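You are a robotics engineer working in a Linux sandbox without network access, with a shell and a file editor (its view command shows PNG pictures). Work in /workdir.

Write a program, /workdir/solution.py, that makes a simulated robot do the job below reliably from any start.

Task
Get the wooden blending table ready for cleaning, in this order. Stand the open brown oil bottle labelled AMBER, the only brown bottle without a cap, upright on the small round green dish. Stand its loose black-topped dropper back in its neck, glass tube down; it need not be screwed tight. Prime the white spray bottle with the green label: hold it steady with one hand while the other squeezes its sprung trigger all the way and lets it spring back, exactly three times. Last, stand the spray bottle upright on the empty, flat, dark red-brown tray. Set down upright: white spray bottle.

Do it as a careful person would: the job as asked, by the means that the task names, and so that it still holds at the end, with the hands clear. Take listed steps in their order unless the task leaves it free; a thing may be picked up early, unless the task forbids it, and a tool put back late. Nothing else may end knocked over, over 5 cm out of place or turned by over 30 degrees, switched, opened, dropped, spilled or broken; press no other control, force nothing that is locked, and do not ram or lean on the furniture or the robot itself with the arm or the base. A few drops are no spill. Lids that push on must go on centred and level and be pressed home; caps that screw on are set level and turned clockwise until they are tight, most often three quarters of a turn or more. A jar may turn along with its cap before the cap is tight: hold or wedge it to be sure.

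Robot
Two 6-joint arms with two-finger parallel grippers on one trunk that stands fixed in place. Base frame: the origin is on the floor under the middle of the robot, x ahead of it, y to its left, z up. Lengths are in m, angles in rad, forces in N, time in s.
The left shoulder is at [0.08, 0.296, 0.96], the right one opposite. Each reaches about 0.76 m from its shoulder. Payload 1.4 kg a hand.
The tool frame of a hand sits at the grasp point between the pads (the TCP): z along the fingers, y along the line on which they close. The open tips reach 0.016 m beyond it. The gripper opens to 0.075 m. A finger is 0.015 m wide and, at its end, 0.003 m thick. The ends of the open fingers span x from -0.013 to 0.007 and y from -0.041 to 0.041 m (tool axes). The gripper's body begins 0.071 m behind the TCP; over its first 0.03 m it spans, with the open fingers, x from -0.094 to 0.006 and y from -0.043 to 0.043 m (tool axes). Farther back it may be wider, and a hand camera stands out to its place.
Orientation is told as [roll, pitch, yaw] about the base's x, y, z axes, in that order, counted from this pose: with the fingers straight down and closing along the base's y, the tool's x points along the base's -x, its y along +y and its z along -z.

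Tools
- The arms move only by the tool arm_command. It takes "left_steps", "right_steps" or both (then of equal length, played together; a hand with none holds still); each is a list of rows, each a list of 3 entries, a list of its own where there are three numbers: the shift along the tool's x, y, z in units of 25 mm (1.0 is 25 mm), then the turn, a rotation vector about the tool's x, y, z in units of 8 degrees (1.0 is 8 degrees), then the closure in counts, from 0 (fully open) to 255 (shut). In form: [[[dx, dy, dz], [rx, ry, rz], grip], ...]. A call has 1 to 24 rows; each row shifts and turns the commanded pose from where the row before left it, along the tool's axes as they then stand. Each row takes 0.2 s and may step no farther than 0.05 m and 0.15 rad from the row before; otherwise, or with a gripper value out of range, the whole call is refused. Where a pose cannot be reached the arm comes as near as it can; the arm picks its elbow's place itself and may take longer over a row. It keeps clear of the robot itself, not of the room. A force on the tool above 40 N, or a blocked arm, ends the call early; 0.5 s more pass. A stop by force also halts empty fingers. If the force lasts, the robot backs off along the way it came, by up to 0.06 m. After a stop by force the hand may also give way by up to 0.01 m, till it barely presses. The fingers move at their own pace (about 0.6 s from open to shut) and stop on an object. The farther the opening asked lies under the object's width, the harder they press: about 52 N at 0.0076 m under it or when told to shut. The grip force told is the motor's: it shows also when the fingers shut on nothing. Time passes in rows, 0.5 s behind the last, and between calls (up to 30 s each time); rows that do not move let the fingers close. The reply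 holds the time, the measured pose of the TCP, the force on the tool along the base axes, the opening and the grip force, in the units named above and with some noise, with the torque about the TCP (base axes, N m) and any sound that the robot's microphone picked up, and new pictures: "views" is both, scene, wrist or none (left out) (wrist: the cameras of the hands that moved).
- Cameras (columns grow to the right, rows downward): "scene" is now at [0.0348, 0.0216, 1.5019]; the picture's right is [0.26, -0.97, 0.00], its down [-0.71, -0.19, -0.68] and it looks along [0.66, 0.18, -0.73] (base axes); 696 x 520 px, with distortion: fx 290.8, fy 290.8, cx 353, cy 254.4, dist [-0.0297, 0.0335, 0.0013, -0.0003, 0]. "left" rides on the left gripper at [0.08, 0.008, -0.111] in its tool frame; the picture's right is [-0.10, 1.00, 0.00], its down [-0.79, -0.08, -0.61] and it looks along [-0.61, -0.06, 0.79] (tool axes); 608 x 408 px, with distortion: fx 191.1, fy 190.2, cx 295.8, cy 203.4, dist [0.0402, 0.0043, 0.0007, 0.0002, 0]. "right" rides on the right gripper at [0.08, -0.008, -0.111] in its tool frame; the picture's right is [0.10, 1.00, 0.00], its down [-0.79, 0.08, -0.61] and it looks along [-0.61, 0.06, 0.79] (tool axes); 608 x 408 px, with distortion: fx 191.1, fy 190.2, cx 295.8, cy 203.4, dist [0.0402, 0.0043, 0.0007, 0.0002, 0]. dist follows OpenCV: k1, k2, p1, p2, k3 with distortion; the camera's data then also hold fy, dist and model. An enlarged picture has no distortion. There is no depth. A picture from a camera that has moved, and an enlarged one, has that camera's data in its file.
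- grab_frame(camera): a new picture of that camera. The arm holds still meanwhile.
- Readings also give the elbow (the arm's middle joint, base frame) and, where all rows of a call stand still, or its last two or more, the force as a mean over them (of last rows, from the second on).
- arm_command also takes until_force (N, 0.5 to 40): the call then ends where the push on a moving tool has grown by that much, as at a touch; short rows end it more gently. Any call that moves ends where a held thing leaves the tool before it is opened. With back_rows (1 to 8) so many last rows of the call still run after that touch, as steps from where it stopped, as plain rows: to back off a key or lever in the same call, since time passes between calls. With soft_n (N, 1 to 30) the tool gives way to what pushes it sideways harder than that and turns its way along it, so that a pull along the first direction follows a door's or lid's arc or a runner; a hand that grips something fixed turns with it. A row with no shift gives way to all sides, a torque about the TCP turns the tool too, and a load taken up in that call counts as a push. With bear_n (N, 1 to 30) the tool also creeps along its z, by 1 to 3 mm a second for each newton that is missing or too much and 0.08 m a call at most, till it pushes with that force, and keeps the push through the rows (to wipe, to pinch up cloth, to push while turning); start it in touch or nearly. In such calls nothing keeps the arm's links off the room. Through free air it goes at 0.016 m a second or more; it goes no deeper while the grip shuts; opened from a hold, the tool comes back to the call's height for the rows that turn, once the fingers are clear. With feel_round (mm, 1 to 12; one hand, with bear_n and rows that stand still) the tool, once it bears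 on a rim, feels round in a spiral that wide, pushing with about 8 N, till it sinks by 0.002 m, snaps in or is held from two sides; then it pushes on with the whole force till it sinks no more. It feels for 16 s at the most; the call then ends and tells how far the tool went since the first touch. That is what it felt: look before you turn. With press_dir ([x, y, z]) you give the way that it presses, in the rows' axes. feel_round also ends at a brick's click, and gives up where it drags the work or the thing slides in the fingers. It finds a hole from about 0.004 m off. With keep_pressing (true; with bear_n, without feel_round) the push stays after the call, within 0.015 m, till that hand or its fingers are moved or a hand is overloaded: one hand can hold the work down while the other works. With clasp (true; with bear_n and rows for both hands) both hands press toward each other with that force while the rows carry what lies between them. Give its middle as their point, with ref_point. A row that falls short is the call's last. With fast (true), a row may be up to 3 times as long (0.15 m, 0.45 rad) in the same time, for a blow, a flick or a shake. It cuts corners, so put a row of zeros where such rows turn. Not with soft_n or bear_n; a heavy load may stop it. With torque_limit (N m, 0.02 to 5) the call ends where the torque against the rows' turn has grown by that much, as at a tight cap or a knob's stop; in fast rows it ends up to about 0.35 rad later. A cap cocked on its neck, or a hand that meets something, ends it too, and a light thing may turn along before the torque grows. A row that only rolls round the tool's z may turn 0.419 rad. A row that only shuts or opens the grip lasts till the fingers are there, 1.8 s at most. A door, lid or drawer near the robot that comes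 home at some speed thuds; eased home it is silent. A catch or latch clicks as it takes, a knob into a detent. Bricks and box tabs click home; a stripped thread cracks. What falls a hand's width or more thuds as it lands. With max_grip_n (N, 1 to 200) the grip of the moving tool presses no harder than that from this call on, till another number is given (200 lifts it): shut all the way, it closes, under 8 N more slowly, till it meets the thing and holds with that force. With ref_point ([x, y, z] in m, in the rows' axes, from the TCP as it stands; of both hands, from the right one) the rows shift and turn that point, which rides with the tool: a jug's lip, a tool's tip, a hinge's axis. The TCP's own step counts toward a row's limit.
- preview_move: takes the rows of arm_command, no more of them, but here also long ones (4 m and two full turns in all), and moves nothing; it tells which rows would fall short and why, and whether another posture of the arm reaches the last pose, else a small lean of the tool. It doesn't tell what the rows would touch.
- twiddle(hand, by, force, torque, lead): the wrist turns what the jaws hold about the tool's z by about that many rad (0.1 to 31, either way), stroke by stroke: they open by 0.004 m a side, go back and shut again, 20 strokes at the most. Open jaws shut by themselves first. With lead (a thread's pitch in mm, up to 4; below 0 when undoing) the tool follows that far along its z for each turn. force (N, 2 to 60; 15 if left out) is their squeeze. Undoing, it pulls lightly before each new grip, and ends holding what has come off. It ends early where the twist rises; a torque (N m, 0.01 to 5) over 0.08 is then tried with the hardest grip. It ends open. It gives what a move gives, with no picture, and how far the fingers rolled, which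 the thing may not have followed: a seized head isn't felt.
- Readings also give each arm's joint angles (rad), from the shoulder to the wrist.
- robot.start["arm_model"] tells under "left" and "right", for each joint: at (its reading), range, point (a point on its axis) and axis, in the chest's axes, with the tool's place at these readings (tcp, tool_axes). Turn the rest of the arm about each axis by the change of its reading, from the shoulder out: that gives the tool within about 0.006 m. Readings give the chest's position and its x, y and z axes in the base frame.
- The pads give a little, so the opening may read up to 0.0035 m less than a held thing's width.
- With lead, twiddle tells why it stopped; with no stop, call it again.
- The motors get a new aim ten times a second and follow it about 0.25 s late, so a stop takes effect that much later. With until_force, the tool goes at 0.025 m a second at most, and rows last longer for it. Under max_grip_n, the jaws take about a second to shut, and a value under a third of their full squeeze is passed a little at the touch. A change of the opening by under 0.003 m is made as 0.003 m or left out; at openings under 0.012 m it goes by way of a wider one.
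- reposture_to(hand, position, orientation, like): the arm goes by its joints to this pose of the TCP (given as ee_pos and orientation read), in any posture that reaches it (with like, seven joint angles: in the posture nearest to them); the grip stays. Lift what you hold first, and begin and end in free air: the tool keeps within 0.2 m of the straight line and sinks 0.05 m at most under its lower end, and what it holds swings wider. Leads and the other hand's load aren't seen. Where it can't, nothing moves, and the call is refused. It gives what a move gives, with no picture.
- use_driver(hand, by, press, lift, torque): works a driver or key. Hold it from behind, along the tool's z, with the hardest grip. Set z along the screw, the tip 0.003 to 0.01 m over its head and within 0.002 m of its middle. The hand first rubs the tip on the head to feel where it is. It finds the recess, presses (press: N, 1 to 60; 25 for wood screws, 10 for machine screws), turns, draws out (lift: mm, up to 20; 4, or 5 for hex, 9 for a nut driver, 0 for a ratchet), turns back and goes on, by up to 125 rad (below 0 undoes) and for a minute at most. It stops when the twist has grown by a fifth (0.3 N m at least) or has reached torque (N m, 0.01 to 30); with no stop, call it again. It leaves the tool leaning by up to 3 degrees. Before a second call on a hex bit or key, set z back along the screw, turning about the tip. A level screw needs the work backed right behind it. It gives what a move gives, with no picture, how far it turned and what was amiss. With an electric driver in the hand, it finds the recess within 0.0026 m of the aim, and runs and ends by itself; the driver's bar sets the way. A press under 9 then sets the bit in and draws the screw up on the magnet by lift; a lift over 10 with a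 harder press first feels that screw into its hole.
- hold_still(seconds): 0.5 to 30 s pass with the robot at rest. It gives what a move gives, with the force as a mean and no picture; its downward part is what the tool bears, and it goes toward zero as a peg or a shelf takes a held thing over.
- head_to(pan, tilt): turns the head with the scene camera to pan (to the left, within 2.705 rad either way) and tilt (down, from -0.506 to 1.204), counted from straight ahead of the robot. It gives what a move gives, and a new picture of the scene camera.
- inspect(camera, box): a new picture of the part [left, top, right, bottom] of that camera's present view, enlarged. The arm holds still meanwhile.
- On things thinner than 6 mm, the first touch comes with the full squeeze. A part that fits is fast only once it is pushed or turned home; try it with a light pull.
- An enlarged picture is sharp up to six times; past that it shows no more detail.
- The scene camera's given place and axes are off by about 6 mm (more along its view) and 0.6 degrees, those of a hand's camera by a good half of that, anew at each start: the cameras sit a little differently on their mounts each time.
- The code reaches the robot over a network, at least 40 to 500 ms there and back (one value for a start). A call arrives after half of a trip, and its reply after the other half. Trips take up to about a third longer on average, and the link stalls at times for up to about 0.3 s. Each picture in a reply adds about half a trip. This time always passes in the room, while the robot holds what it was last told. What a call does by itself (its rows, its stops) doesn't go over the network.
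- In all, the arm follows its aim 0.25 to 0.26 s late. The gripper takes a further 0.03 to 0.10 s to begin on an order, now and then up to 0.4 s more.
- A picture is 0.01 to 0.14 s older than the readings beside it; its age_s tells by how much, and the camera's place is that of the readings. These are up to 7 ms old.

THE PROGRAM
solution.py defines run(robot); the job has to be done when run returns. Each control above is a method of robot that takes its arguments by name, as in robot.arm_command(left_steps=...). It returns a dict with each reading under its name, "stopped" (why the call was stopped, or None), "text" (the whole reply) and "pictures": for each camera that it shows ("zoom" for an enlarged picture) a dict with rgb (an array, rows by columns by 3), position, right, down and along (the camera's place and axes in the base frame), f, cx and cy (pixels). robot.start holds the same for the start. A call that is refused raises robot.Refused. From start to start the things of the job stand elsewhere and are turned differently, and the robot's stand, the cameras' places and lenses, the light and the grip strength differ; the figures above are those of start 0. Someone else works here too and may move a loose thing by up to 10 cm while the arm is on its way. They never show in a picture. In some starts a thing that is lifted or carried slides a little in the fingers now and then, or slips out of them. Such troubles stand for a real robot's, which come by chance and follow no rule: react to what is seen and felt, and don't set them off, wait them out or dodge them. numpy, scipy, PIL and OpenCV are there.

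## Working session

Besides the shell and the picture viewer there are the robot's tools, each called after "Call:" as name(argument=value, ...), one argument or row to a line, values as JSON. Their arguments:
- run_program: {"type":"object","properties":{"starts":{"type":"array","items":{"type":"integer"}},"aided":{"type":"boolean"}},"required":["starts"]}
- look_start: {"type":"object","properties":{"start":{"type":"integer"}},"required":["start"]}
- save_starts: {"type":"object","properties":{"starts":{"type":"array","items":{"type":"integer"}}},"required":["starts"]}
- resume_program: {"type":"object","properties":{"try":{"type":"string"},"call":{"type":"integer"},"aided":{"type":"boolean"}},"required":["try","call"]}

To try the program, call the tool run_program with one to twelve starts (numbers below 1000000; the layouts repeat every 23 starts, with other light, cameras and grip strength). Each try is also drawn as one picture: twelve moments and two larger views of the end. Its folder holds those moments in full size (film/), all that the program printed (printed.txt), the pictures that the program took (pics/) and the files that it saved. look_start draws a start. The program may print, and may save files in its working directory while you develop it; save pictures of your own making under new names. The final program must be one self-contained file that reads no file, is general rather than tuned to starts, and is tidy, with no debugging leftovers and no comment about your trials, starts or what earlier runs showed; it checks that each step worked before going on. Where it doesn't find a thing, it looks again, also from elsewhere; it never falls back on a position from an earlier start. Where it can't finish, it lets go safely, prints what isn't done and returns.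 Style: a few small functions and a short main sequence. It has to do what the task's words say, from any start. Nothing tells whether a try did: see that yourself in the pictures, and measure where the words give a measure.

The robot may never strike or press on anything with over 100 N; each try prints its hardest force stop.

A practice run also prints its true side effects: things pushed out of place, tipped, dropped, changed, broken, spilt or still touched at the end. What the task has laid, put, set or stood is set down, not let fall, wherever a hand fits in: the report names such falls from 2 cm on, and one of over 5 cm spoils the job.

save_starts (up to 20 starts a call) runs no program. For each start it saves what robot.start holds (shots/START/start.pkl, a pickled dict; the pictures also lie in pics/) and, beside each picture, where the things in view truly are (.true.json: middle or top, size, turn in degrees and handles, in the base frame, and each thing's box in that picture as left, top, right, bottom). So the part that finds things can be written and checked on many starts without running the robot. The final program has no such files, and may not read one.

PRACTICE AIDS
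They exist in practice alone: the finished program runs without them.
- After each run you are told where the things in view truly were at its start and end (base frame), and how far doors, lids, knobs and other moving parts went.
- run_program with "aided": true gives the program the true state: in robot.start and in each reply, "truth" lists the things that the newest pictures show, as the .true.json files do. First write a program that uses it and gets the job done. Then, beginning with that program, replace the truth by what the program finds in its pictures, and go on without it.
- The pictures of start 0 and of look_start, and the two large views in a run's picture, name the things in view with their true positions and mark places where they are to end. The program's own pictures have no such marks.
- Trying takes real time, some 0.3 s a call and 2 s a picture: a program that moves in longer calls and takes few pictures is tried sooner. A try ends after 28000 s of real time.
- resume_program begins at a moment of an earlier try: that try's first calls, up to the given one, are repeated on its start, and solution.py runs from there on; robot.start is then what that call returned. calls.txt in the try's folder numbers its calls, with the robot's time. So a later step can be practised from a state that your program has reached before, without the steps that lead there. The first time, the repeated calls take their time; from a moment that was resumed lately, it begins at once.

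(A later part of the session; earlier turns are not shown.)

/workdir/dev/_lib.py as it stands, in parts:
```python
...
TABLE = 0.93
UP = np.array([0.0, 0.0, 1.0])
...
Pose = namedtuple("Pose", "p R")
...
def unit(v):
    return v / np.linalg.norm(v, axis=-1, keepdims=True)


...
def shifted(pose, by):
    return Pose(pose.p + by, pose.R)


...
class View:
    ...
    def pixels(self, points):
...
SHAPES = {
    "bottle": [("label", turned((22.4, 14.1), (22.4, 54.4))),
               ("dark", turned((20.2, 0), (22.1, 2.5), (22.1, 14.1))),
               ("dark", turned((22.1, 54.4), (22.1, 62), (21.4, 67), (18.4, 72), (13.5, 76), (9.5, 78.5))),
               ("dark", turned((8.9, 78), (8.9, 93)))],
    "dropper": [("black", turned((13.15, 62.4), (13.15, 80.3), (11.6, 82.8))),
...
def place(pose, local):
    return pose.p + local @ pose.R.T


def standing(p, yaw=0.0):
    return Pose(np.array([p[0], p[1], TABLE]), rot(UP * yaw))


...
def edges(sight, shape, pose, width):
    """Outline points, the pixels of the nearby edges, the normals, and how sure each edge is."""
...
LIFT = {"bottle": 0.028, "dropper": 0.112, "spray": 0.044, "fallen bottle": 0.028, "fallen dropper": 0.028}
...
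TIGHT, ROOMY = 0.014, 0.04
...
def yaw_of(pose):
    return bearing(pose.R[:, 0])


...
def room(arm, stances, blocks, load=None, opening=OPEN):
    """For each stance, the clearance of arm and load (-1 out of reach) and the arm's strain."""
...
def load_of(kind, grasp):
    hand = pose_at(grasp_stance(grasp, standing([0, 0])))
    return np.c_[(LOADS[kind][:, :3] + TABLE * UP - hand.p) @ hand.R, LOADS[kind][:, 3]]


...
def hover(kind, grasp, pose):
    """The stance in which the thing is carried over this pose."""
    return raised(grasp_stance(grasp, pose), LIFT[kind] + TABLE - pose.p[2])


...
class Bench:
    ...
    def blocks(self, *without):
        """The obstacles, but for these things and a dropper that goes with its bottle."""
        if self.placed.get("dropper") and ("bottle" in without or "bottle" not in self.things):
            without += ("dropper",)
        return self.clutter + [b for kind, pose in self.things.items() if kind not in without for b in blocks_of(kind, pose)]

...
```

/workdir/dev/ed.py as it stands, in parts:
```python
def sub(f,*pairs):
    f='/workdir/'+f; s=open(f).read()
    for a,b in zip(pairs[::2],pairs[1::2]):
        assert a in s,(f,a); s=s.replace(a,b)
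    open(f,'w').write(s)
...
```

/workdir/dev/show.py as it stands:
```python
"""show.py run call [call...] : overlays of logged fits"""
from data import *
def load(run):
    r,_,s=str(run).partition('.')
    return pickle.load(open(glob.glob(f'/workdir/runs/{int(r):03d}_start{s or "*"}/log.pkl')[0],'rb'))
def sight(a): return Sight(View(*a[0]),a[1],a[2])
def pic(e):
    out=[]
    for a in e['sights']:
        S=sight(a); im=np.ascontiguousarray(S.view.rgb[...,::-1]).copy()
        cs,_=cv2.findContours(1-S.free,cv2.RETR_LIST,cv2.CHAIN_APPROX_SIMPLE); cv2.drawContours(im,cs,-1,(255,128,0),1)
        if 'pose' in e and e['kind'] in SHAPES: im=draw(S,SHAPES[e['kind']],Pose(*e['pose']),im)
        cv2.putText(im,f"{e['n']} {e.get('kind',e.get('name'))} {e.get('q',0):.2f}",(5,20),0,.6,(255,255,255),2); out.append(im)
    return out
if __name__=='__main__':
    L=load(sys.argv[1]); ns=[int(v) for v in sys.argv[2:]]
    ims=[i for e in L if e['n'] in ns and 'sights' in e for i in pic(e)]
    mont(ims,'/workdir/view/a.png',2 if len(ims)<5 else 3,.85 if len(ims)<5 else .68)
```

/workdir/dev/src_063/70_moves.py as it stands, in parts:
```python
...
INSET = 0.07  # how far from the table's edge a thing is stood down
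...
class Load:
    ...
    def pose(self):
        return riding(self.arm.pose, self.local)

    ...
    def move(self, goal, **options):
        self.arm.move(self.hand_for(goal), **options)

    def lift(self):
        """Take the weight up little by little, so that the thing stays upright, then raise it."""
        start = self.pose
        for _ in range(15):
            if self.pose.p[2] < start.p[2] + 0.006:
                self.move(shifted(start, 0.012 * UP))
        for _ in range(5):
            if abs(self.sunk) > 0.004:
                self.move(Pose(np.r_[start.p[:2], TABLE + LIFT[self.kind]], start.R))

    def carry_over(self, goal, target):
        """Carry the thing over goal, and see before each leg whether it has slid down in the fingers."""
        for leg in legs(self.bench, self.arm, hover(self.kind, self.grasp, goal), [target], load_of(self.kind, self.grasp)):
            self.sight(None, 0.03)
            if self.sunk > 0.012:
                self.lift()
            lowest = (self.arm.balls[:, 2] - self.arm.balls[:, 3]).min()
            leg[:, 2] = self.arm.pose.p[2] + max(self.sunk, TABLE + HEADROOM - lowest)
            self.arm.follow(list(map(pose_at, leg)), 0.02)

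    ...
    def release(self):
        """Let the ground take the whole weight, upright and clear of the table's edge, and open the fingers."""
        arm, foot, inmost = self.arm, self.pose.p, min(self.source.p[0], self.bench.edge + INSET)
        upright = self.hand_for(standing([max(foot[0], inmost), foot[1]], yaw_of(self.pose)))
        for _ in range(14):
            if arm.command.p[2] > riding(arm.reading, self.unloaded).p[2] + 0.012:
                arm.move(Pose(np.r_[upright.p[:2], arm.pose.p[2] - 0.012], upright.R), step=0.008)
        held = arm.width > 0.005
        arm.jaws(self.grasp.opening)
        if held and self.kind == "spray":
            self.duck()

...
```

```bash
cd /workdir; cat src/65_bench.py | sed -n 60,220p; grep -n "def lose_hold" -B45 -A12 src/50_arm.py
```

```text
        half = max(((high - low) / view.size).max(), 1 / 6) * view.size / 2
        middle = ((low + high) / 2).clip(half, view.size - half)
        box = [int(v) for v in np.r_[middle - half, middle + half]]
        return self.sight(self.robot.inspect(camera=self.name, box=box)["pictures"]["zoom"], covers)


def cloud_of(kind, pose):
    return place(pose, np.vstack([cloud for _, cloud in SHAPES[kind]]))


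def spread_of(across, up, tilt=0.001, yaw=0.001):
    return np.array([across, across, up, tilt, tilt, yaw])


def locate(sight, kind, guess, reach, up=0.0003, yaws=(0,)):
    """Pose and quality of an upright thing near guess: within reach on the level, about up in height, at these turns."""
    shape = SHAPES[kind]
    ray = unit(place(guess, middle_of(shape)) - sight.view.position)
    depths = np.linspace(-reach, reach, 7) if up > 0.001 else [0]
    starts = [slide(sight, shape, Pose(guess.p + d * ray, rot(UP * yaw) @ guess.R), reach) for yaw in yaws for d in depths]
    found = []
    for _, start in sorted(starts, key=lambda s: -s[0])[:4]:
        spread = spread_of(reach, up, yaw=0.2 if kind in YAWS and up < 0.001 else 0.001)
        pose, quality = fit(sight, shape, Pose(guess.p, start.R), spread, start)
        found.append((pose, (quality + slide(sight, shape, pose, 0.002)[0]) / 2))
    return max(found, key=lambda f: f[1] + 0.3 * shown(sight, kind, f[0]))


def shown(sight, kind, pose):
    """The share of a thing that nothing known hides in this sight."""
    return sight.shows(sight.view.pixels(cloud_of(kind, pose))).mean()


class Bench:
    """The robot, and what it knows of the table and of the job."""

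    def __init__(self, robot):
        self.robot = robot
        self.arms = [Arm(robot, side) for side in ("left", "right")]
        self.scene = Camera(robot, self.arms)
        self.cameras = {arm: Camera(robot, self.arms, arm) for arm in self.arms}
        self.things, self.seen, self.clutter, self.edge, self.load = {}, set(), [], 0.0, None
        self.handled, self.placed, self.seated, self.strokes, self.clearings, self.tried = set(), {}, False, 0, 0, []

    def knows(self, kind):
        return kind in self.things or FALLEN.get(kind) in self.things

    def without(self, kind):
        """The same bench, as if that thing were gone."""
        bare = copy(self)
        bare.things = {other: pose for other, pose in self.things.items() if other != kind}
        return bare

    def stand(self, kind, pose, on_target):
        """Note that the load stands here; a dropper in the bottle has come along."""
        self.things[kind], self.placed[kind], self.load = pose, on_target, None
        if kind == "bottle" and self.placed.get("dropper"):
            self.things["dropper"] = shifted(pose, SEAT["bottle"] * UP)

    def blocks(self, *without):
        """The obstacles, but for these things and a dropper that goes with its bottle."""
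        if self.placed.get("dropper") and ("bottle" in without or "bottle" not in self.things):
            without += ("dropper",)
        return self.clutter + [b for kind, pose in self.things.items() if kind not in without for b in blocks_of(kind, pose)]

    def close_up(self, camera, kind, pose, margin):
        """An enlarged sight of a thing, without what is carried, stands on it or, for the head, before it."""
        def hides(where):
            return apart(where, pose) < 0.04 or camera is self.scene and np.hypot(*where.p[:2]) < np.hypot(*pose.p[:2])

        before = [(other, where) for other, where in self.things.items() if other in HIDDEN_BY[kind] and hides(where)]
        before += [(self.load.kind, self.load.pose)] if self.load else []
        return camera.zoom(cloud_of(kind, pose), margin, [place(where, part) for other, where in before for _, part in SHAPES[other]])

    def lookalike(self, sight, kind, pose):
        """Whether what fits here is one of the capped bottles."""
        if kind == "bottle":
            return capped(sight, pose) and not ("dropper" in self.things and apart(self.things["dropper"], pose) < 0.015)
        return kind in FALLEN.values() and gaps(np.r_[pose.p + 0.02 * UP, 0], self.clutter) < 0

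    def find(self, camera, sight, kind):
        """Look for a thing, first where it was, leaning on a rim or not; it is forgotten if that place is in view and empty."""
        last, hidden = self.things.pop(kind, None), False
        if last:
            close = self.close_up(camera, kind, last, 0.03)
            pose, quality = locate(close, kind, Pose(last.p, rot(UP * yaw_of(last))), 0.02)
            hidden = shown(close, kind, last) < 0.5
            if kind != "dropper" and (self.placed.get(kind) or lean(last) > LEANING):
                tilted, sure = fit(close, SHAPES[kind], last, spread_of(0.02, 0.002, 0.1, 0.2), pose, rounds=3)
                if sure > 0.45 and lean(tilted) > LEANING:
                    pose, quality = tilted, sure
            if quality > (0.55 if kind == "spray" else 0.35 if apart(pose, last) < 0.015 else FOUND[kind]):
                self.things[kind] = pose
                return True
        for guess in map(standing, candidates(sight, kind) + ([last.p] if last else [])):
            close = self.close_up(camera, kind, guess, 0.04)
            pose, quality = locate(close, kind, guess, 0.035, yaws=YAWS.get(kind, [0]))
            if quality > FOUND[kind] and not self.lookalike(close, kind, pose):
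                self.things[kind] = pose
                return True
        if hidden:
            self.things[kind] = last
        return False

    def survey(self, kinds=THINGS):
        sight = self.scene.look(self.robot.head_to(pan=0.05, tilt=0.8)["pictures"]["scene"])
        self.seen -= {*kinds, *map(FALLEN.get, kinds)}
        for kind in kinds:
            if self.find(self.scene, sight, kind):
                self.seen.add(kind)
                self.things.pop(FALLEN.get(kind), None)
            elif kind in self.handled & set(FALLEN) and self.find(self.scene, sight, FALLEN[kind]):
                self.seen.add(FALLEN[kind])
                self.things.pop(kind, None)
                self.placed[kind] = False
        if len(kinds) > 1:
            self.edge = front_edge(sight)
            self.clutter = clutter(sight, self.edge, self.things)

    def gauge(self):
        """Correct the scene camera's place along its view by the sizes in which it shows the things."""
        rises = [fit(self.close_up(self.scene, kind, pose, 0.02), SHAPES[kind], pose, spread_of(0.1, 0.1), rounds=3)[0].p[2] - pose.p[2]
                 for kind, pose in self.things.items()]
        along = np.array(self.scene.picture["along"])
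        self.scene.offset = np.median(rises or [0]).clip(-0.025, 0.025) * along / -along[2]
68-
69-    def __init__(self, robot, side):
70-        self.robot, self.side = robot, side
71-        outward = 1 if side == "left" else -1
72-        self.base = np.array([0.06, 0.3 * outward, 0.96])
73-        self.home = np.r_[self.base + 0.2 * level(30 * DEG * outward) + 0.19 * UP, 30 * DEG * outward, 40 * DEG]
74-        self.reply, self.grip, self.grasp, self.holding = robot.start, 0, None, 0.0
75-        self.turn, self.shift, self.shifts = np.eye(3), np.zeros(3), []
76-        self.command = self.reading
77-
78-    @property
79-    def reading(self):
80-        turn = Rotation.from_euler("xyz", self.reply[self.side + "_orientation"]).as_matrix()
81-        return Pose(np.array(self.reply[self.side + "_ee_pos"]), turn @ FINGERS_DOWN)
82-
83-    @property
84-    def pose(self):
85-        p, R = self.reading
86-        return Pose(p + self.shift + R @ (self.turn @ PIVOT - PIVOT), R @ self.turn)
87-
88-    @property
89-    def lead(self):
90-        """How far the command lies ahead of the tool; it grows with the load on the soft joints."""
91-        return within(self.reading, self.command)
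92-
93-    @property
94-    def width(self):
95-        return self.reply[self.side + "_width"]
96-
97-    @property
98-    def balls(self):
99-        """The hand and the links as balls, where they are now."""
100-        own, pose = hand_balls(self.width), self.pose
101-        return np.vstack([np.c_[place(pose, own[:, :3]), own[:, 3]], linkage(self.base + self.shift, Pose(pose.p[None], pose.R[None]))[2][0]])
102-
103-    def send(self, rows, **options):
104-        self.reply = self.robot.arm_command(**{self.side + "_steps": rows}, **options)
105-        astray = self.grip < SHUT and np.linalg.norm(rotvec(self.lead.R)) > 4 * DEG
106-        if astray or self.reply["stopped"]:  # the command was cut short
107-            self.command = self.reading
108-        if self.width < self.holding:
109-            self.lose_hold()
110-        if self.reply["stopped"]:
111-            raise Setback(f"the {self.side} arm was stopped: {self.reply['stopped']}")
112-
113:    def lose_hold(self):
114-        self.holding = 0.0
115-        raise Setback(f"the {self.side} hand has lost its hold")
116-
117-    def follow(self, way, step):
118-        poses = [self.pose] + paced([self.pose] + way, step)
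119-        for first in range(0, len(poses) - 1, 24):
120-            rows, lead = [], self.lead
121-            for last, pose in zip(poses[first:], poses[first + 1:first + 25]):
122-                shift, turn, axes = pose.p - last.p, pose.R @ last.R.T, self.command.R
123-                rows.append([(shift @ axes / 0.025).tolist(), (rotvec(turn) @ axes / (8 * DEG)).tolist(), self.grip])
124-                self.command = Pose(self.command.p + shift, turn @ axes)
125-            self.send(rows)
```

```bash
cd /workdir; grep SURVEY runs/064_start7006/log.txt | cut -c1-150; cd dev; python - <<'E'
import pickle
print([ (s,round((T['spray'][0][0]-e)*1000)) for s in range(23) for T,e,c in [pickle.load(open(f'lay{s}.pkl','rb'))]])
E
```

```text
#10 t297 SURVEY unseen [] gone [] fallen [] edge 0.38 clutter 21
#21 t304 SURVEY unseen [] gone [] fallen [] edge 0.385 clutter 22
#81 t371 SURVEY unseen [] gone [] fallen [] edge 0.385 clutter 22
#125 t425 SURVEY unseen [] gone [] fallen [] edge 0.385 clutter 23
#170 t478 SURVEY unseen [] gone [] fallen [] edge 0.385 clutter 23
#211 t523 SURVEY unseen ['spray'] gone ['spray'] fallen [] edge 0.385 clutter 23
#238 t558 SURVEY unseen ['spray'] gone ['spray'] fallen [] edge 0.38 clutter 23
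[(0, 116), (1, 193), (2, 80), (3, 74), (4, 198), (5, 108), (6, 79), (7, 87), (8, 97), (9, 121), (10, 48), (11, 182), (12, 108), (13, 40), (14, 142), (15, 72), (16, 149), (17, 164), (18, 172), (19, 53), (20, 202), (21, 213), (22, 162)]
```

```bash
cd /workdir; python - <<'E'
import sys; sys.path.insert(0,'dev')
from ed import sub
sub('src/70_moves.py','''        """Take the weight up little by little, so that the thing stays upright, then raise it."""
        start = self.pose
        for _ in range(15):
            if self.pose.p[2] < start.p[2] + 0.006:
                self.move(shifted(start, 0.012 * UP))
        for _ in range(5):
            if abs(self.sunk) > 0.004:
                self.move(Pose(np.r_[start.p[:2], TABLE + LIFT[self.kind]], start.R))
''','''        """Take the weight up little by little, so that the thing stays upright, then raise it."""
        start = self.pose
        for _ in range(15):
            if self.pose.p[2] < start.p[2] + 0.006:
                self.move(shifted(start, 0.012 * UP))
        aloft = Pose(np.r_[self.off_edge(start).p[:2], TABLE + LIFT[self.kind]], start.R)
        for _ in range(5):
            if abs(self.sunk) > 0.004:
                self.move(aloft)

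    def off_edge(self, pose):
        """The pose itself; or, for the spray bottle at the table's edge, one farther in if there is room."""
        inner = standing([self.bench.edge + INSET, pose.p[1]], yaw_of(pose))
        if self.kind != "spray" or pose.p[0] > inner.p[0] - 0.02:
            return pose
        clear = room(self.arm, hover("spray", self.grasp, inner), self.bench.blocks(), load_of("spray", self.grasp))[0]
        return inner if clear > TIGHT else pose
''')
sub('src/70_moves.py','''        arm, foot, inmost = self.arm, self.pose.p, min(self.source.p[0], self.bench.edge + INSET)
''','''        arm, inmost = self.arm, min(self.source.p[0], self.bench.edge + INSET)
        foot = self.pose.p if self.sunk > 0 else place(self.pose, self.grasp.height * UP)
''')
E
dev/build.sh dev/hook.py dev/res.py dev/loose.py
```

```text
1805 solution.py
```

Call:
resume_program(
  try="048_start7006",
  call=256,
  aided=true,
)

```text
start 7006: the program ran to its end; ended at 579 s after 256 calls; force stops 0; side effects: none; picture: runs/065_start7006/film.png
truly, at the start (base frame, m): dropper bottle middle [0.679, 0.155, 0.977], turned 9.0 degrees; card dish middle [0.5, 0.196, 0.935], turned -73.0 degrees; dropper cap middle [0.57, 0.3, 0.985], turned -90.0 degrees; trigger bottle of glass cleaner middle [0.522, 0.052, 1.065], turned -63.0 degrees; spray bottle trigger middle [0.505, 0.085, 1.155], turned to -0.0 degrees (shut 0.0, open 20.0); card tray middle [0.468, -0.155, 0.936], turned -30.0 degrees; dropper bottle middle [0.712, 0.257, 0.977], turned -43.0 degrees; dropper bottle middle [0.718, 0.306, 0.977], turned -133.0 degrees; dropper bottle middle [0.718, 0.359, 0.977], turned 72.0 degrees; dropper bottle middle [0.677, 0.501,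 0.977], turned -126.0 degrees; dropper cap middle [0.712, 0.257, 1.004], turned -43.0 degrees; dropper cap middle [0.718, 0.306, 1.004], turned -133.0 degrees; dropper cap middle [0.718, 0.359, 1.004], turned 72.0 degrees; blotter stand middle [0.74, -0.25, 0.95], turned -90.0 degrees; dropper cap middle [0.677, 0.501, 1.004], turned -126.0 degrees
truly, at the end (base frame, m): dropper bottle middle [0.505, 0.188, 0.981], turned 15.0 degrees; card dish middle [0.5, 0.196, 0.935], turned -73.0 degrees; dropper cap middle [0.505, 0.188, 1.01], turned -84.0 degrees; trigger bottle of glass cleaner middle [0.431, 0.098, 1.065], turned -43.0 degrees; spray bottle trigger middle [0.404, 0.123, 1.155], turned to -0.0 degrees (shut 0.0, open 20.0); card tray middle [0.468, -0.155, 0.936], turned -30.0 degrees
truly, parts that move: spray bottle trigger turns from 0 (shut) to 20 (open) degrees: -0 at the start, -0 to -0 on the way, -0 at the end
the left hand has lost its hold
the left hand has lost its hold
the left hand has lost its hold
the left hand has lost its hold
the spray is not in front of the hand
Not done: stand the spray bottle on the tray
```

```bash
cd /workdir; grep -E "TRUE|EST|PLAN|SETBACK|TEXT|shut" runs/065_start7006/log.txt | grep -v "TRUE step" | cut -c1-190; tail -22 runs/065_start7006/log.txt | cut -c1-170
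```

```text
#21 t304 PLAN spray -> tray left z0.065 p20 h321->330 [0.449 0.034] [ 0.466 -0.152]
#34 t322 shut left 0.0564 41.2 shift [-30.4   8.9  -4.1] turn [-0.1 -5.2  1.2]
#46 t335 TRUE lifted [0.449, 0.033, 1.106] tilt 1 hand [0.433 0.048 1.039] 20 w 0.0564 lead 86
#50 t338 TRUE slid at 0 N [0.438, 0.044, 1.087] tilt 12 hand [0.433 0.048 1.044] 19 w 0.0558 lead 82
#52 t340 TRUE down [0.436, 0.045, 1.076] tilt 11 hand [0.431 0.048 1.033] 18 w 0.0551 lead 71
#54 t340 SETBACK the left hand has lost its hold
#55 t340 TRUE before release [0.436, 0.045, 1.076] tilt 11 hand [0.429 0.071 1.03 ] 19 w 0.0551 lead 71
#55 t340 EST [0.436 0.063 0.929] 11 slid 36
#62 t352 TRUE before opening [0.428, 0.06, 1.066] tilt 2 hand [0.429 0.082 1.02 ] 6 w 0.0547 lead 11
#66 t357 TRUE released [0.427, 0.056, 1.065] tilt 0 hand [0.403 0.106 0.998] 20 w 0.0748 lead 3
#75 t366 PLAN spray -> tray left z0.065 p20 h319->330 [0.43  0.057] [ 0.467 -0.151]
#88 t385 shut left 0.0561 41.5 shift [-21.5   4.3   5.1] turn [-0.2 -4.9  1.5]
#98 t398 TEXT None stopped in row 5 (left hand): the held thing left the tool; the commanded pose is now the measured one
#98 t398 SETBACK the left hand has lost its hold
#99 t398 TRUE before release [0.441, 0.059, 1.069] tilt 7 hand [0.447 0.059 1.086] 10 w 0.0418 lead 0
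#99 t398 EST [0.474 0.038 1.025] 10 slid 0
#100 t398 TRUE before opening [0.441, 0.059, 1.069] tilt 7 hand [0.447 0.059 1.086] 10 w 0.0418 lead 0
#104 t403 TRUE released [0.426, 0.064, 1.065] tilt 0 hand [0.404 0.098 0.999] 19 w 0.0748 lead -2
#113 t412 PLAN spray -> tray left z0.065 p20 h317->330 [0.428 0.064] [ 0.466 -0.151]
#129 t434 shut left 0.0561 41.4 shift [-21.9   4.3   3.6] turn [-0.3 -5.   2.1]
#140 t446 TRUE lifted [0.453, 0.06, 1.109] tilt 2 hand [0.442 0.077 1.042] 19 w 0.0561 lead 72
#144 t449 TRUE slid at 0 N [0.448, 0.07, 1.067] tilt 4 hand [0.454 0.069 1.08 ] 12 w 0.0432 lead 35
#145 t451 SETBACK the left hand has lost its hold
#146 t451 TRUE before release [0.45, 0.069, 1.066] tilt 1 hand [0.455 0.068 1.078] 9 w 0.0432 lead 15
#146 t451 EST [0.484 0.046 1.019] 12 slid 0
#148 t455 TRUE before opening [0.455, 0.067, 1.07] tilt 8 hand [0.462 0.066 1.081] 16 w 0.0432 lead -1
#152 t460 TRUE released [0.44, 0.078, 1.065] tilt 0 hand [0.427 0.1   0.997] 20 w 0.0751 lead -1
#161 t469 PLAN spray -> tray left z0.065 p20 h318->330 [0.442 0.078] [ 0.466 -0.152]
#181 t495 shut left 0.0561 41.9 shift [-33.1  14.   -7.2] turn [-0.3 -4.1  1.4]
#192 t507 TRUE lifted [0.433, 0.083, 1.096] tilt 5 hand [0.426 0.092 1.038] 20 w 0.0551 lead 83
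#214 t528 TRUE slid at 0 N [0.435, 0.081, 1.089] tilt 14 hand [0.426 0.092 1.041] 20 w 0.0547 lead 81
#216 t530 TRUE down [0.433, 0.082, 1.077] tilt 14 hand [0.424 0.092 1.028] 19 w 0.0547 lead 71
#218 t530 SETBACK the left hand has lost its hold
#219 t530 TRUE before release [0.433, 0.082, 1.077] tilt 14 hand [0.42  0.112 1.026] 20 w 0.0547 lead 71
#219 t530 EST [0.424 0.107 0.935] 14 slid 26
#226 t542 TRUE before opening [0.426, 0.101, 1.066] tilt 2 hand [0.424 0.126 1.015] 4 w 0.0547 lead 11
#230 t547 TRUE released [0.431, 0.098, 1.065] tilt 0 hand [0.399 0.152 1.   ] 20 w 0.0748 lead 9
#239 t556 PLAN spray -> tray left z0.065 p20 h318->330 [0.432 0.098] [ 0.466 -0.152]
#247 t567 SETBACK the spray is not in front of the hand
#226 t542 TRUE before opening [0.426, 0.101, 1.066] tilt 2 hand [0.424 0.126 1.015] 4 w 0.0547 lead 11
#230 t547 TRUE released [0.431, 0.098, 1.065] tilt 0 hand [0.399 0.152 1.   ] 20 w 0.0748 lead 9
#235 t556   locate spray q0.74 -guess [12.1 -1.9 -0. ] -true [ 1.1 -0.1 -0. ] lean 0.1/0 yaw 138/137
#236 t556   locate dropper q0.69 -guess [-1.1  0.3  0. ] -true [-0.4  2.  -0.4] lean 0.0/0
#237 t556   locate bottle q0.63 -guess [-0.9  0.5  0. ] -true [-2.2  1.4  1.7] lean 0.0/0
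#237 t556   fit bottle q0.65 -guess [-2.2 -0.4  0.5] -true [-2.5  1.2  2.2] lean 1.6/0
#238 t556   locate dish q0.99 -guess [-1.   0.6  0. ] -true [-2.5  1.3  0.2] lean 0.0/0
#239 t556   locate tray q0.83 -guess [-0.5  0.6  0. ] -true [-2.2  3.2  0.3] lean 0.0/0 yaw 150/150
#239 t556 SURVEY unseen [] gone [] fallen [] edge 0.385 clutter 22
#239 t556 PLAN spray -> tray left z0.065 p20 h318->330 [0.432 0.098] [ 0.466 -0.152]
#242 t564   locate spray q0.71 -guess [-0.3  0.1  0. ] -true [ 0.9 -0.1  0. ] lean 0.1/0 yaw 138/137
#244 t564   locate spray q0.37 -guess [-18.   14.9 -33.9] -true [-16.8  14.8 -33.9] lean 0.1/0 yaw 138/137
#244 t564 HAND left shift [-8.2 -8.2 33.6] turn [ 0.6 -1.2 -0.4]
#247 t567   locate spray q0.43 -guess [ 17.6 -15.8  28.3] -true [ 18.8 -15.8  28.3] lean 0.1/0 yaw 138/137
#247 t567 SETBACK the spray is not in front of the hand
#252 t577   locate spray q0.71 -guess [-1.  -0.1  0. ] -true [ 0.2 -0.1  0. ] lean 0.1/0 yaw 138/137
#253 t577   locate dropper q0.69 -guess [-1.1 -0.1  0. ] -true [-1.5  1.9 -0.4] lean 0.0/0
#254 t577   locate bottle q0.62 -guess [-1. -0.  0.] -true [-3.3  1.3  1.7] lean 0.0/0
#254 t577   fit bottle q0.66 -guess [-2.2 -0.8  0.5] -true [-3.4  1.2  2.2] lean 1.5/0
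#255 t577   locate dish q0.99 -guess [-1. -0.  0.] -true [-3.5  1.3  0.2] lean 0.0/0
#256 t577   locate tray q0.80 -guess [-1.1  0.3 -0. ] -true [-3.2  3.6  0.2] lean 0.0/0 yaw 150/150
#256 t577 SURVEY unseen [] gone [] fallen [] edge 0.38 clutter 22
```

```bash
cd /workdir; grep -E "locate spray|HAND|shut" runs/065_start7006/log.txt | cut -c1-140; cd dev; cat sh2.py; python sh2.py 65.7006:244,247
```

```text
#5 t297   locate spray q0.69 -guess [  2.4 -10.2   0.2] -true [2.5 0.7 0.2] lean 0.1/0 yaw 138/139
#17 t304   locate spray q0.73 -guess [-1.1 -0.   0. ] -true [1.4 0.6 0.2] lean 0.1/0 yaw 141/139
#24 t311   locate spray q0.73 -guess [-0.   0.2 -0. ] -true [1.4 0.7 0.2] lean 0.1/0 yaw 140/139
#26 t311   locate spray q0.60 -guess [ 39.8 -16.    5.6] -true [ 41.3 -15.3   5.8] lean 0.1/0 yaw 140/139
#26 t311 HAND left shift [-39.8  16.   -5.6] turn [ 0.2 -4.   0.1]
#30 t315   locate spray q0.41 -guess [-9.4  7.1 -1.5] -true [-8.   7.7 -1.3] lean 0.1/0 yaw 141/139
#34 t322 shut left 0.0564 41.2 shift [-30.4   8.9  -4.1] turn [-0.1 -5.2  1.2]
#54 t340   locate spray q0.35 -guess [-22.5   1.   -0. ] -true [-10.8 -10.6  23.8] lean 1.1/11 yaw 145/140
#71 t366   locate spray q0.76 -guess [ 9.5  5.4 -0. ] -true [ 2.6  1.2 -0. ] lean 0.1/0 yaw 139/138
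#78 t374   locate spray q0.72 -guess [-0.2  0.2 -0. ] -true [ 2.5  1.3 -0. ] lean 0.1/0 yaw 139/138
#80 t374   locate spray q0.50 -guess [-10.8   2.8 -13.1] -true [ -8.1   4.2 -13.1] lean 0.1/0 yaw 139/138
#80 t374 HAND left shift [-19.6   6.1   9. ] turn [ 0.2 -4.3  0.9]
#84 t377   locate spray q0.46 -guess [2.  1.8 3.9] -true [4.6 3.2 3.9] lean 0.1/0 yaw 139/138
#88 t385 shut left 0.0561 41.5 shift [-21.5   4.3   5.1] turn [-0.2 -4.9  1.5]
#109 t412   locate spray q0.76 -guess [ 7.7 -7.6 -0. ] -true [ 1.8  0.2 -0. ] lean 0.1/0 yaw 137/136
#116 t420   locate spray q0.73 -guess [-0.3  0.2 -0. ] -true [ 1.5  0.3 -0. ] lean 0.2/0 yaw 136/136
#118 t420   locate spray q0.42 -guess [ -3.7  -3.4 -11.3] -true [ -1.9  -3.1 -11.3] lean 0.1/0 yaw 137/136
#118 t420 HAND left shift [-22.3  10.   11.8] turn [ 0.1 -4.1  1.2]
#121 t423   locate spray q0.48 -guess [-0.4  5.7  8.2] -true [1.4 6.  8.2] lean 0.1/0 yaw 137/136
#129 t434 shut left 0.0561 41.4 shift [-21.9   4.3   3.6] turn [-0.3 -5.   2.1]
#157 t469   locate spray q0.75 -guess [13.8 -2.4  0. ] -true [ 1.8 -0.6  0. ] lean 0.1/0 yaw 138/137
#164 t477   locate spray q0.73 -guess [-0.3  0.2  0. ] -true [ 1.6 -0.6  0. ] lean 0.1/0 yaw 138/137
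#166 t477   locate spray q0.41 -guess [ 18.1 -17.5   4.5] -true [ 20.  -18.    4.5] lean 0.1/0 yaw 138/137
#166 t477 HAND left shift [-39.9  21.8  -0.9] turn [ 0.3 -3.1  0.5]
#170 t481   locate spray q0.36 -guess [-6.8  7.8  6.3] -true [-5.   7.2  6.3] lean 0.1/0 yaw 138/137
#181 t495 shut left 0.0561 41.9 shift [-33.1  14.   -7.2] turn [-0.3 -4.1  1.4]
#218 t530   locate spray q0.33 -guess [-14.5 -10.6  -0. ] -true [ -6.7 -16.3  18.7] lean 0.3/14 yaw 143/138
#235 t556   locate spray q0.74 -guess [12.1 -1.9 -0. ] -true [ 1.1 -0.1 -0. ] lean 0.1/0 yaw 138/137
#242 t564   locate spray q0.71 -guess [-0.3  0.1  0. ] -true [ 0.9 -0.1  0. ] lean 0.1/0 yaw 138/137
#244 t564   locate spray q0.37 -guess [-18.   14.9 -33.9] -true [-16.8  14.8 -33.9] lean 0.1/0 yaw 138/137
#244 t564 HAND left shift [-8.2 -8.2 33.6] turn [ 0.6 -1.2 -0.4]
#247 t567   locate spray q0.43 -guess [ 17.6 -15.8  28.3] -true [ 18.8 -15.8  28.3] lean 0.1/0 yaw 138/137
#252 t577   locate spray q0.71 -guess [-1.  -0.1  0. ] -true [ 0.2 -0.1  0. ] lean 0.1/0 yaw 138/137
"""sh2.py RUN.START:call ... overlays across runs"""
from show import *
ims=[]
for a in sys.argv[1:]:
    r,ns=a.split(':'); L=load(r)
    for n in ns.split(','):
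        es=[e for e in L if e['n']==int(n) and 'sights' in e]
        if es: ims+=pic(es[-1])
mont(ims,'/workdir/view/a.png',2 if len(ims)<5 else 3,.85 if len(ims)<5 else .62)
```

View /workdir/view/a.png

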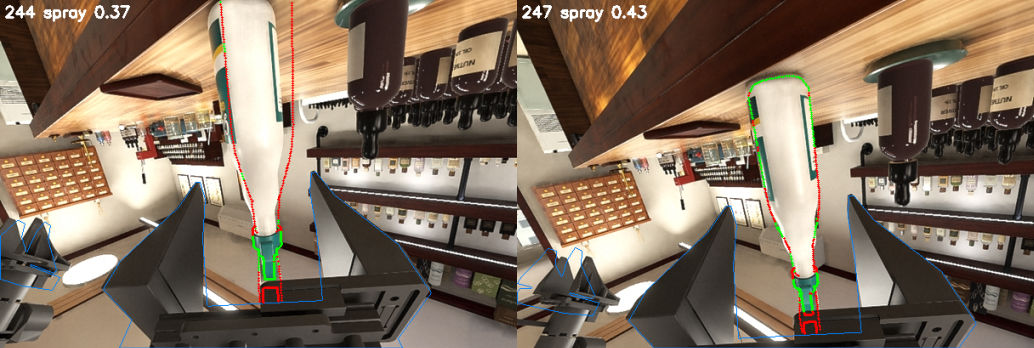

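```bash
cd /workdir/dev; cat show.py | head -50; python sh2.py 65.7006:26,30,80,84,166,170
```

```text
"""show.py run call [call...] : overlays of logged fits"""
from data import *
def load(run):
    r,_,s=str(run).partition('.')
    return pickle.load(open(glob.glob(f'/workdir/runs/{int(r):03d}_start{s or "*"}/log.pkl')[0],'rb'))
def sight(a): return Sight(View(*a[0]),a[1],a[2])
def pic(e):
    out=[]
    for a in e['sights']:
        S=sight(a); im=np.ascontiguousarray(S.view.rgb[...,::-1]).copy()
        cs,_=cv2.findContours(1-S.free,cv2.RETR_LIST,cv2.CHAIN_APPROX_SIMPLE); cv2.drawContours(im,cs,-1,(255,128,0),1)
        if 'pose' in e and e['kind'] in SHAPES: im=draw(S,SHAPES[e['kind']],Pose(*e['pose']),im)
        cv2.putText(im,f"{e['n']} {e.get('kind',e.get('name'))} {e.get('q',0):.2f}",(5,20),0,.6,(255,255,255),2); out.append(im)
    return out
if __name__=='__main__':
    L=load(sys.argv[1]); ns=[int(v) for v in sys.argv[2:]]
    ims=[i for e in L if e['n'] in ns and 'sights' in e for i in pic(e)]
    mont(ims,'/workdir/view/a.png',2 if len(ims)<5 else 3,.85 if len(ims)<5 else .68)
```

View /workdir/view/a.png

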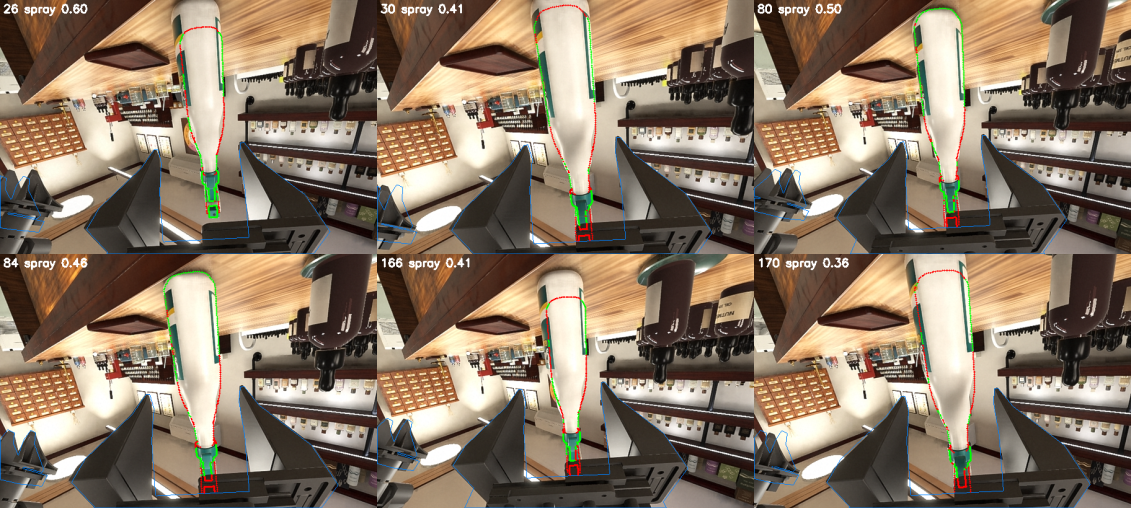

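```bash
cd /workdir; cat src/40_fit.py | sed -n 1,150p; grep -n "spray" src/30_shapes.py
```

```text
# ---------------------------------------------------------------- fitting outlines

def uncovered(view, covers):
    """The mask of the pixels that these convex clouds leave free."""
    free = np.ones(view.rgb.shape[:2], np.uint8)
    for cloud in covers:
        if view.depth(cloud).min() > 0.02:
            cv2.fillConvexPoly(free, cv2.convexHull(view.pixels(cloud).astype(np.int32)), 0)
    return free


class Sight:
    """A view with its colour maps and the mask of its free pixels."""

    def __init__(self, view, wood, covers=()):
        self.view, self.maps, self.free = view, colour_maps(view, wood), uncovered(view, covers)

    def shows(self, pixels):
        return self.view.shows(pixels) & (sample(self.free, pixels) > 0)


def outline(view, shape, pose, count=50):
    """For each part: its colour, and the local points, pixels and outward normals of its visible outline."""
    hulls, toward = [], ((view.position - pose.p) @ pose.R) * [1, 1, 0]
    for colour, cloud in shape:
        pixels = view.pixels(place(pose, cloud)).astype(np.float32)
        near = np.flatnonzero((np.abs(pixels - view.size / 2) < 2 * view.size).all(1))
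        if len(near) > 3:
            order = near[cv2.convexHull(pixels[near], returnPoints=False)[:, 0]]
            hulls.append((colour, cloud[order], pixels[order], cloud.mean(0)))
    spacing = min(sum(cv2.arcLength(h[2], True) for h in hulls) / (count * (1 + len(hulls))), 400 / count)
    parts = []
    for colour, corners, hull, _ in hulls:
        sides = np.roll(hull, -1, 0) - hull
        lengths = np.r_[0, np.cumsum(np.linalg.norm(sides, axis=1))]
        marks = np.arange(0, lengths[-1] - 0.1, spacing / (4 if colour == "teal" else 1))
        at = np.interp(marks, lengths, np.arange(len(lengths)))
        k, share = at.astype(int), (at % 1)[:, None]
        local = corners[k] + share * (np.roll(corners, -1, 0) - corners)[k]
        pixels, normals = view.pixels(place(pose, local)), unit(sides[k][:, ::-1] * [1, -1])
        keep = (np.abs(pixels - view.size / 2) < 0.7 * view.size).all(1)
        for other_colour, _, other, middle in hulls:
            if other is not hull:
                beside = np.array([cv2.pointPolygonTest(other, q, False) < 0 for q in pixels + 2 * normals])
                keep &= beside | (((local - middle) @ toward > 0) & ([colour, other_colour].count("teal") == 1))
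        if keep.any():
            parts.append((colour, local[keep], pixels[keep], normals[keep]))
    return parts


def slide(sight, shape, pose, reach):
    """Score and pose where the outline, slid across the picture by up to reach, best parts colour from ground."""
    view = sight.view
    metres = view.depth(place(pose, middle_of(shape))) / view.focal[0]
    steps = np.linspace(-reach, reach, 21) / metres
    shifts = np.stack(np.meshgrid(steps, steps), -1).reshape(-1, 1, 2)
    gap, contrasts, shown = max(2.0, steps[1] - steps[0]), [], []
    for colour, _, pixels, normals in outline(view, shape, pose, 25):
        at = pixels + shifts
        contrasts.append(sample(sight.maps[colour], at - gap * normals) - sample(sight.maps[colour], at + gap * normals))
        shown.append(sight.shows(at))
    if not shown:
        return 0.0, pose
    shown = np.hstack(shown)
    score = (np.hstack(contrasts) * shown).mean(1) / shown.mean(1).clip(0.4)
    return score.max(), shifted(pose, shifts[score.argmax(), 0] @ view.axes[:2] * metres)


def edges(sight, shape, pose, width):
    """Outline points, the pixels of the nearby edges, the normals, and how sure each edge is."""
    offsets = np.arange(-np.ceil(2.5 * width) - 3, np.ceil(2.5 * width) + 4)
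    found = [(np.zeros((0, 3)), np.zeros((0, 2)), np.zeros((0, 2)), np.zeros(0))]
    for colour, local, pixels, normals in outline(sight.view, shape, pose):
        line = pixels[:, None] + offsets[:, None] * normals[:, None]
        rgb, member = sample(sight.maps["rgb"], line), sample(sight.maps[colour], line)
        change = np.linalg.norm(rgb[:, 4:-2] - rgb[:, 2:-4], axis=2)
        own = member[:, :-6] * (1 - 0.7 * member[:, 6:]) * np.exp(-0.5 * (offsets[3:-3] / width) ** 2)
        weight = change ** 2 * own + 1e-9
        hit = pixels + normals * (weight @ offsets[3:-3] / weight.sum(1))[:, None]
        sure = (np.minimum(change / 0.1, 1) * own).max(1)
        seen = sight.shows(line[:, 1:-1]).all(1)
        found.append((local[seen], hit[seen], normals[seen], sure[seen]))
    return [np.concatenate(column) for column in zip(*found)]


def tube_line(sight, backdrop, pose, reach):
    """Like edges, for the middle of the dropper's faint glass tube: a band 6 mm wide that the backdrop lacks."""
    view, cell, band = sight.view, 0.00025, np.r_[[-1 / 12] * 6, [1 / 25] * 25, [-1 / 12] * 6]
    local = np.outer(np.linspace(0.009, 0.044, 36), UP)
    pixels = view.pixels(place(pose, local))
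    normal = unit(pixels[-1] - pixels[0])[::-1] * [1, -1]
    across = normal * (cell * view.focal[0] / view.depth(place(pose, local)))[:, None]
    shifts, slants = np.arange(-int(reach / cell), int(reach / cell) + 1), np.arange(-12, 13)
    wide = shifts[-1] + slants[-1] + len(band) // 2
    line = pixels[:, None] + np.arange(-wide, wide + 1)[:, None] * across[:, None]
    behind = sample(backdrop.maps["rgb"], backdrop.view.pixels(view.position + view.rays(line)).reshape(line.shape))
    strip = cv2.GaussianBlur(np.log((sample(sight.maps["rgb"], line) + 0.1) / (behind + 0.1)), (0, 0), 1)
    changed = ramp(np.linalg.norm(strip - np.median(strip, 1, keepdims=True), axis=2), 0.03, 0.09)
    match = cv2.filter2D(changed, -1, band[None]) * cv2.erode(sight.shows(line).astype(np.uint8), np.ones_like(band[None]))
    ways = shifts[:, None, None] + slants[:, None] * np.linspace(-1, 1, len(local))
    scores = match[np.arange(len(local)), np.rint(ways).astype(int) + wide]
    best = np.unravel_index((scores.mean(2) - 0.0003 * slants ** 2).argmax(), ways.shape[:2])
    return local, pixels + ways[best][:, None] * across, normal, ramp(scores[best], 0.2, 0.5)


def fit_tube(sight, backdrop, pose, ahead):
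    """The dropper's pose once it is slid along ahead and swung about its collar to where the sight shows its tube."""
    local, hits, normal, sure = tube_line(sight, backdrop, pose, 0.012)
    collar, spread = 0.076 * UP, [0.008, 0.04]

    def pose_of(x):
        R = rot(x[1] * np.cross(UP, ahead)) @ pose.R
        return Pose(place(pose, collar) + x[0] * ahead - R @ collar, R)

    def misses(x):
        return np.r_[sure * ((sight.view.pixels(place(pose_of(x), local)) - hits) @ normal) / 2, x / spread]

    return pose_of(least_squares(misses, [0, 0], x_scale=spread).x)


def fit(sight, shape, guess, spread, start=None, rounds=1, pivot=None):
    """The pose that lays the outline on the picture's edges, and the share of the outline that is confirmed.

    spread: how far the guess may be off, along the base's axes (m) and about them (rad), at its middle or at pivot.
    """
    middle, start = middle_of(shape) if pivot is None else pivot, start or guess

    def pose_of(x):
        R = rot(x[3:]) @ guess.R
        return Pose(place(guess, middle) + x[:3] - R @ middle, R)

    def misses(x):
        return np.r_[sure * ((sight.view.pixels(place(pose_of(x), local)) - hits) * normals).sum(1) / 4, x / spread]

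    x = np.r_[place(start, middle) - place(guess, middle), rotvec(start.R @ guess.R.T)]
    for width in (8, 6, 4, 3, 2, 2) * rounds:
        local, hits, normals, sure = edges(sight, shape, pose_of(x), width)
        if sure.sum() < 12:
            return guess, 0.0
        now = misses(x)
        slopes = np.stack([misses(x + step) - now for step in 1e-5 * np.eye(6)], 1) / 1e-5
        x = x - np.linalg.lstsq(slopes, now, rcond=None)[0]
    return pose_of(x), float(np.mean(sure > 0.5))
32:    "spray": [("white", rings((47, 25, 0), *[(51, 29, z) for z in (6, 40, 70, 100)], (47, 27.5, 120), (37, 23.5, 140), power=2.8)),
43:THINGS = ("spray", "dropper", "bottle", "dish", "tray")
```

```bash
cd /workdir/dev; cat > ft.py <<'E'
"""wrist looks at the spray: is the foot in view, and does its outline fit?"""
from show import *
import os
from multiprocessing import Pool
def one(d):
    L=pickle.load(open(d+'/log.pkl','rb')); out=[]
    for e in L:
        if e['what']=='locate' and e['kind']=='spray' and e['k'].get('up',0)>.001:
            S=sight(e['sights'][0]); P=Pose(*e['pose']); V=S.view
            loc,hit,nor,sure=edges(S,SHAPES['spray'],P,2); f=loc[:,2]<.005
            ring=V.pixels(place(P,SHAPES['spray'][0][1][:24]))
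            to=unit((V.position-P.p)*[1,1,0]); ang=np.degrees(np.arccos(to@P.R[:,0]))
            out.append(dict(run=os.path.basename(d),n=e['n'],reach=e['reach'],q=e['q'],nf=int(f.sum()),foot=float((sure[f]>.5).mean()) if f.any() else -1,
               h=V.position[2]-P.p[2],far=np.hypot(*(V.position-P.p)[:2]),ang=ang,elev=np.degrees(np.arcsin(V.axes[2][2])),d=P.p-e['guess'][0]))
    return out
if __name__=='__main__':
    ds=[d for r in eval(sys.argv[1]) for d in sorted(glob.glob(f'/workdir/runs/{r:03d}_start*')) if os.path.exists(d+'/log.pkl')]
    with Pool(2) as p: R=sum(p.map(one,ds),[])
    pickle.dump(R,open('/tmp/ft.pkl','wb')); print(len(ds),len(R))
E
timeout 570 python ft.py '[44,46,47,38]'; cat > ft2.py <<'E'
import pickle,numpy as np
R=pickle.load(open('/tmp/ft.pkl','rb'))
def ty(r): return ('body-front' if r['ang']<45 else 'body-back') if r['h']<.105 and abs(r['ang']-90)>50 and r['elev']<28 else ('pinch' if r['elev']<33 else 'neck')
for t in ('body-front','body-back','pinch','neck'):
    for second in (0,1):
        A=[r for r in R if ty(r)==t and (r['reach']<.02)==second]
        if not A: continue
        f=np.array([r['foot'] for r in A]); d=np.array([np.linalg.norm(r['d']) for r in A])*1000
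        print(t,second,len(A),'foot unseen',(f<0).sum(),'foot bad',((f>=0)&(f<.4)).sum(),'q',np.percentile([r['q'] for r in A],[5,50]).round(2),'h',np.percentile([r['h'] for r in A],[5,50,95]).round(3),'far',np.percentile([r['far'] for r in A],[5,50,95]).round(3),'|d|',np.percentile(d,[50,90,100]).round())
print([(r['run'],r['n'],round(r['foot'],1)) for r in R if ty(r).startswith('body') and r['foot']<.4 and r['reach']<.02])
E
python ft2.py
```

```text
40 316
body-front 0 39 foot unseen 0 foot bad 6 q [0.42 0.49] h [0.066 0.076 0.084] far [0.236 0.248 0.261] |d| [ 6. 11. 25.]
body-front 1 39 foot unseen 0 foot bad 6 q [0.43 0.47] h [0.072 0.076 0.083] far [0.232 0.241 0.253] |d| [1. 3. 7.]
body-back 0 42 foot unseen 0 foot bad 4 q [0.38 0.49] h [0.065 0.075 0.084] far [0.235 0.246 0.262] |d| [ 8. 15. 25.]
body-back 1 42 foot unseen 0 foot bad 5 q [0.43 0.48] h [0.072 0.076 0.08 ] far [0.233 0.238 0.245] |d| [2. 3. 4.]
pinch 0 40 foot unseen 40 foot bad 0 q [0.56 0.63] h [0.135 0.14  0.148] far [0.191 0.199 0.208] |d| [ 6. 13. 21.]
pinch 1 40 foot unseen 40 foot bad 0 q [0.54 0.62] h [0.138 0.144 0.148] far [0.189 0.196 0.2  ] |d| [1. 2. 3.]
neck 0 37 foot unseen 37 foot bad 0 q [0.41 0.51] h [0.101 0.107 0.117] far [0.191 0.2   0.211] |d| [ 5. 11. 12.]
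neck 1 37 foot unseen 37 foot bad 0 q [0.38 0.49] h [0.101 0.105 0.111] far [0.194 0.2   0.207] |d| [2. 4. 9.]
[('044_start5002', 216, 0.4), ('044_start5006', 221, 0.2), ('044_start5006', 274, 0.3), ('044_start5011', 162, 0.1), ('046_start5013', 30, 0.1), ('046_start5013', 251, 0.4), ('046_start5013', 307, 0.1), ('046_start5020', 166, 0.2), ('046_start5020', 217, 0.1), ('038_start515804', 162, 0.2), ('038_start515804', 222, 0.2)]
```

```bash
cd /workdir/dev; python sh2.py 44.5006:221,274 44.5011:162 46.5013:30,307 46.5020:166,217 38.515804:162,222
```

```text
(no output)
```

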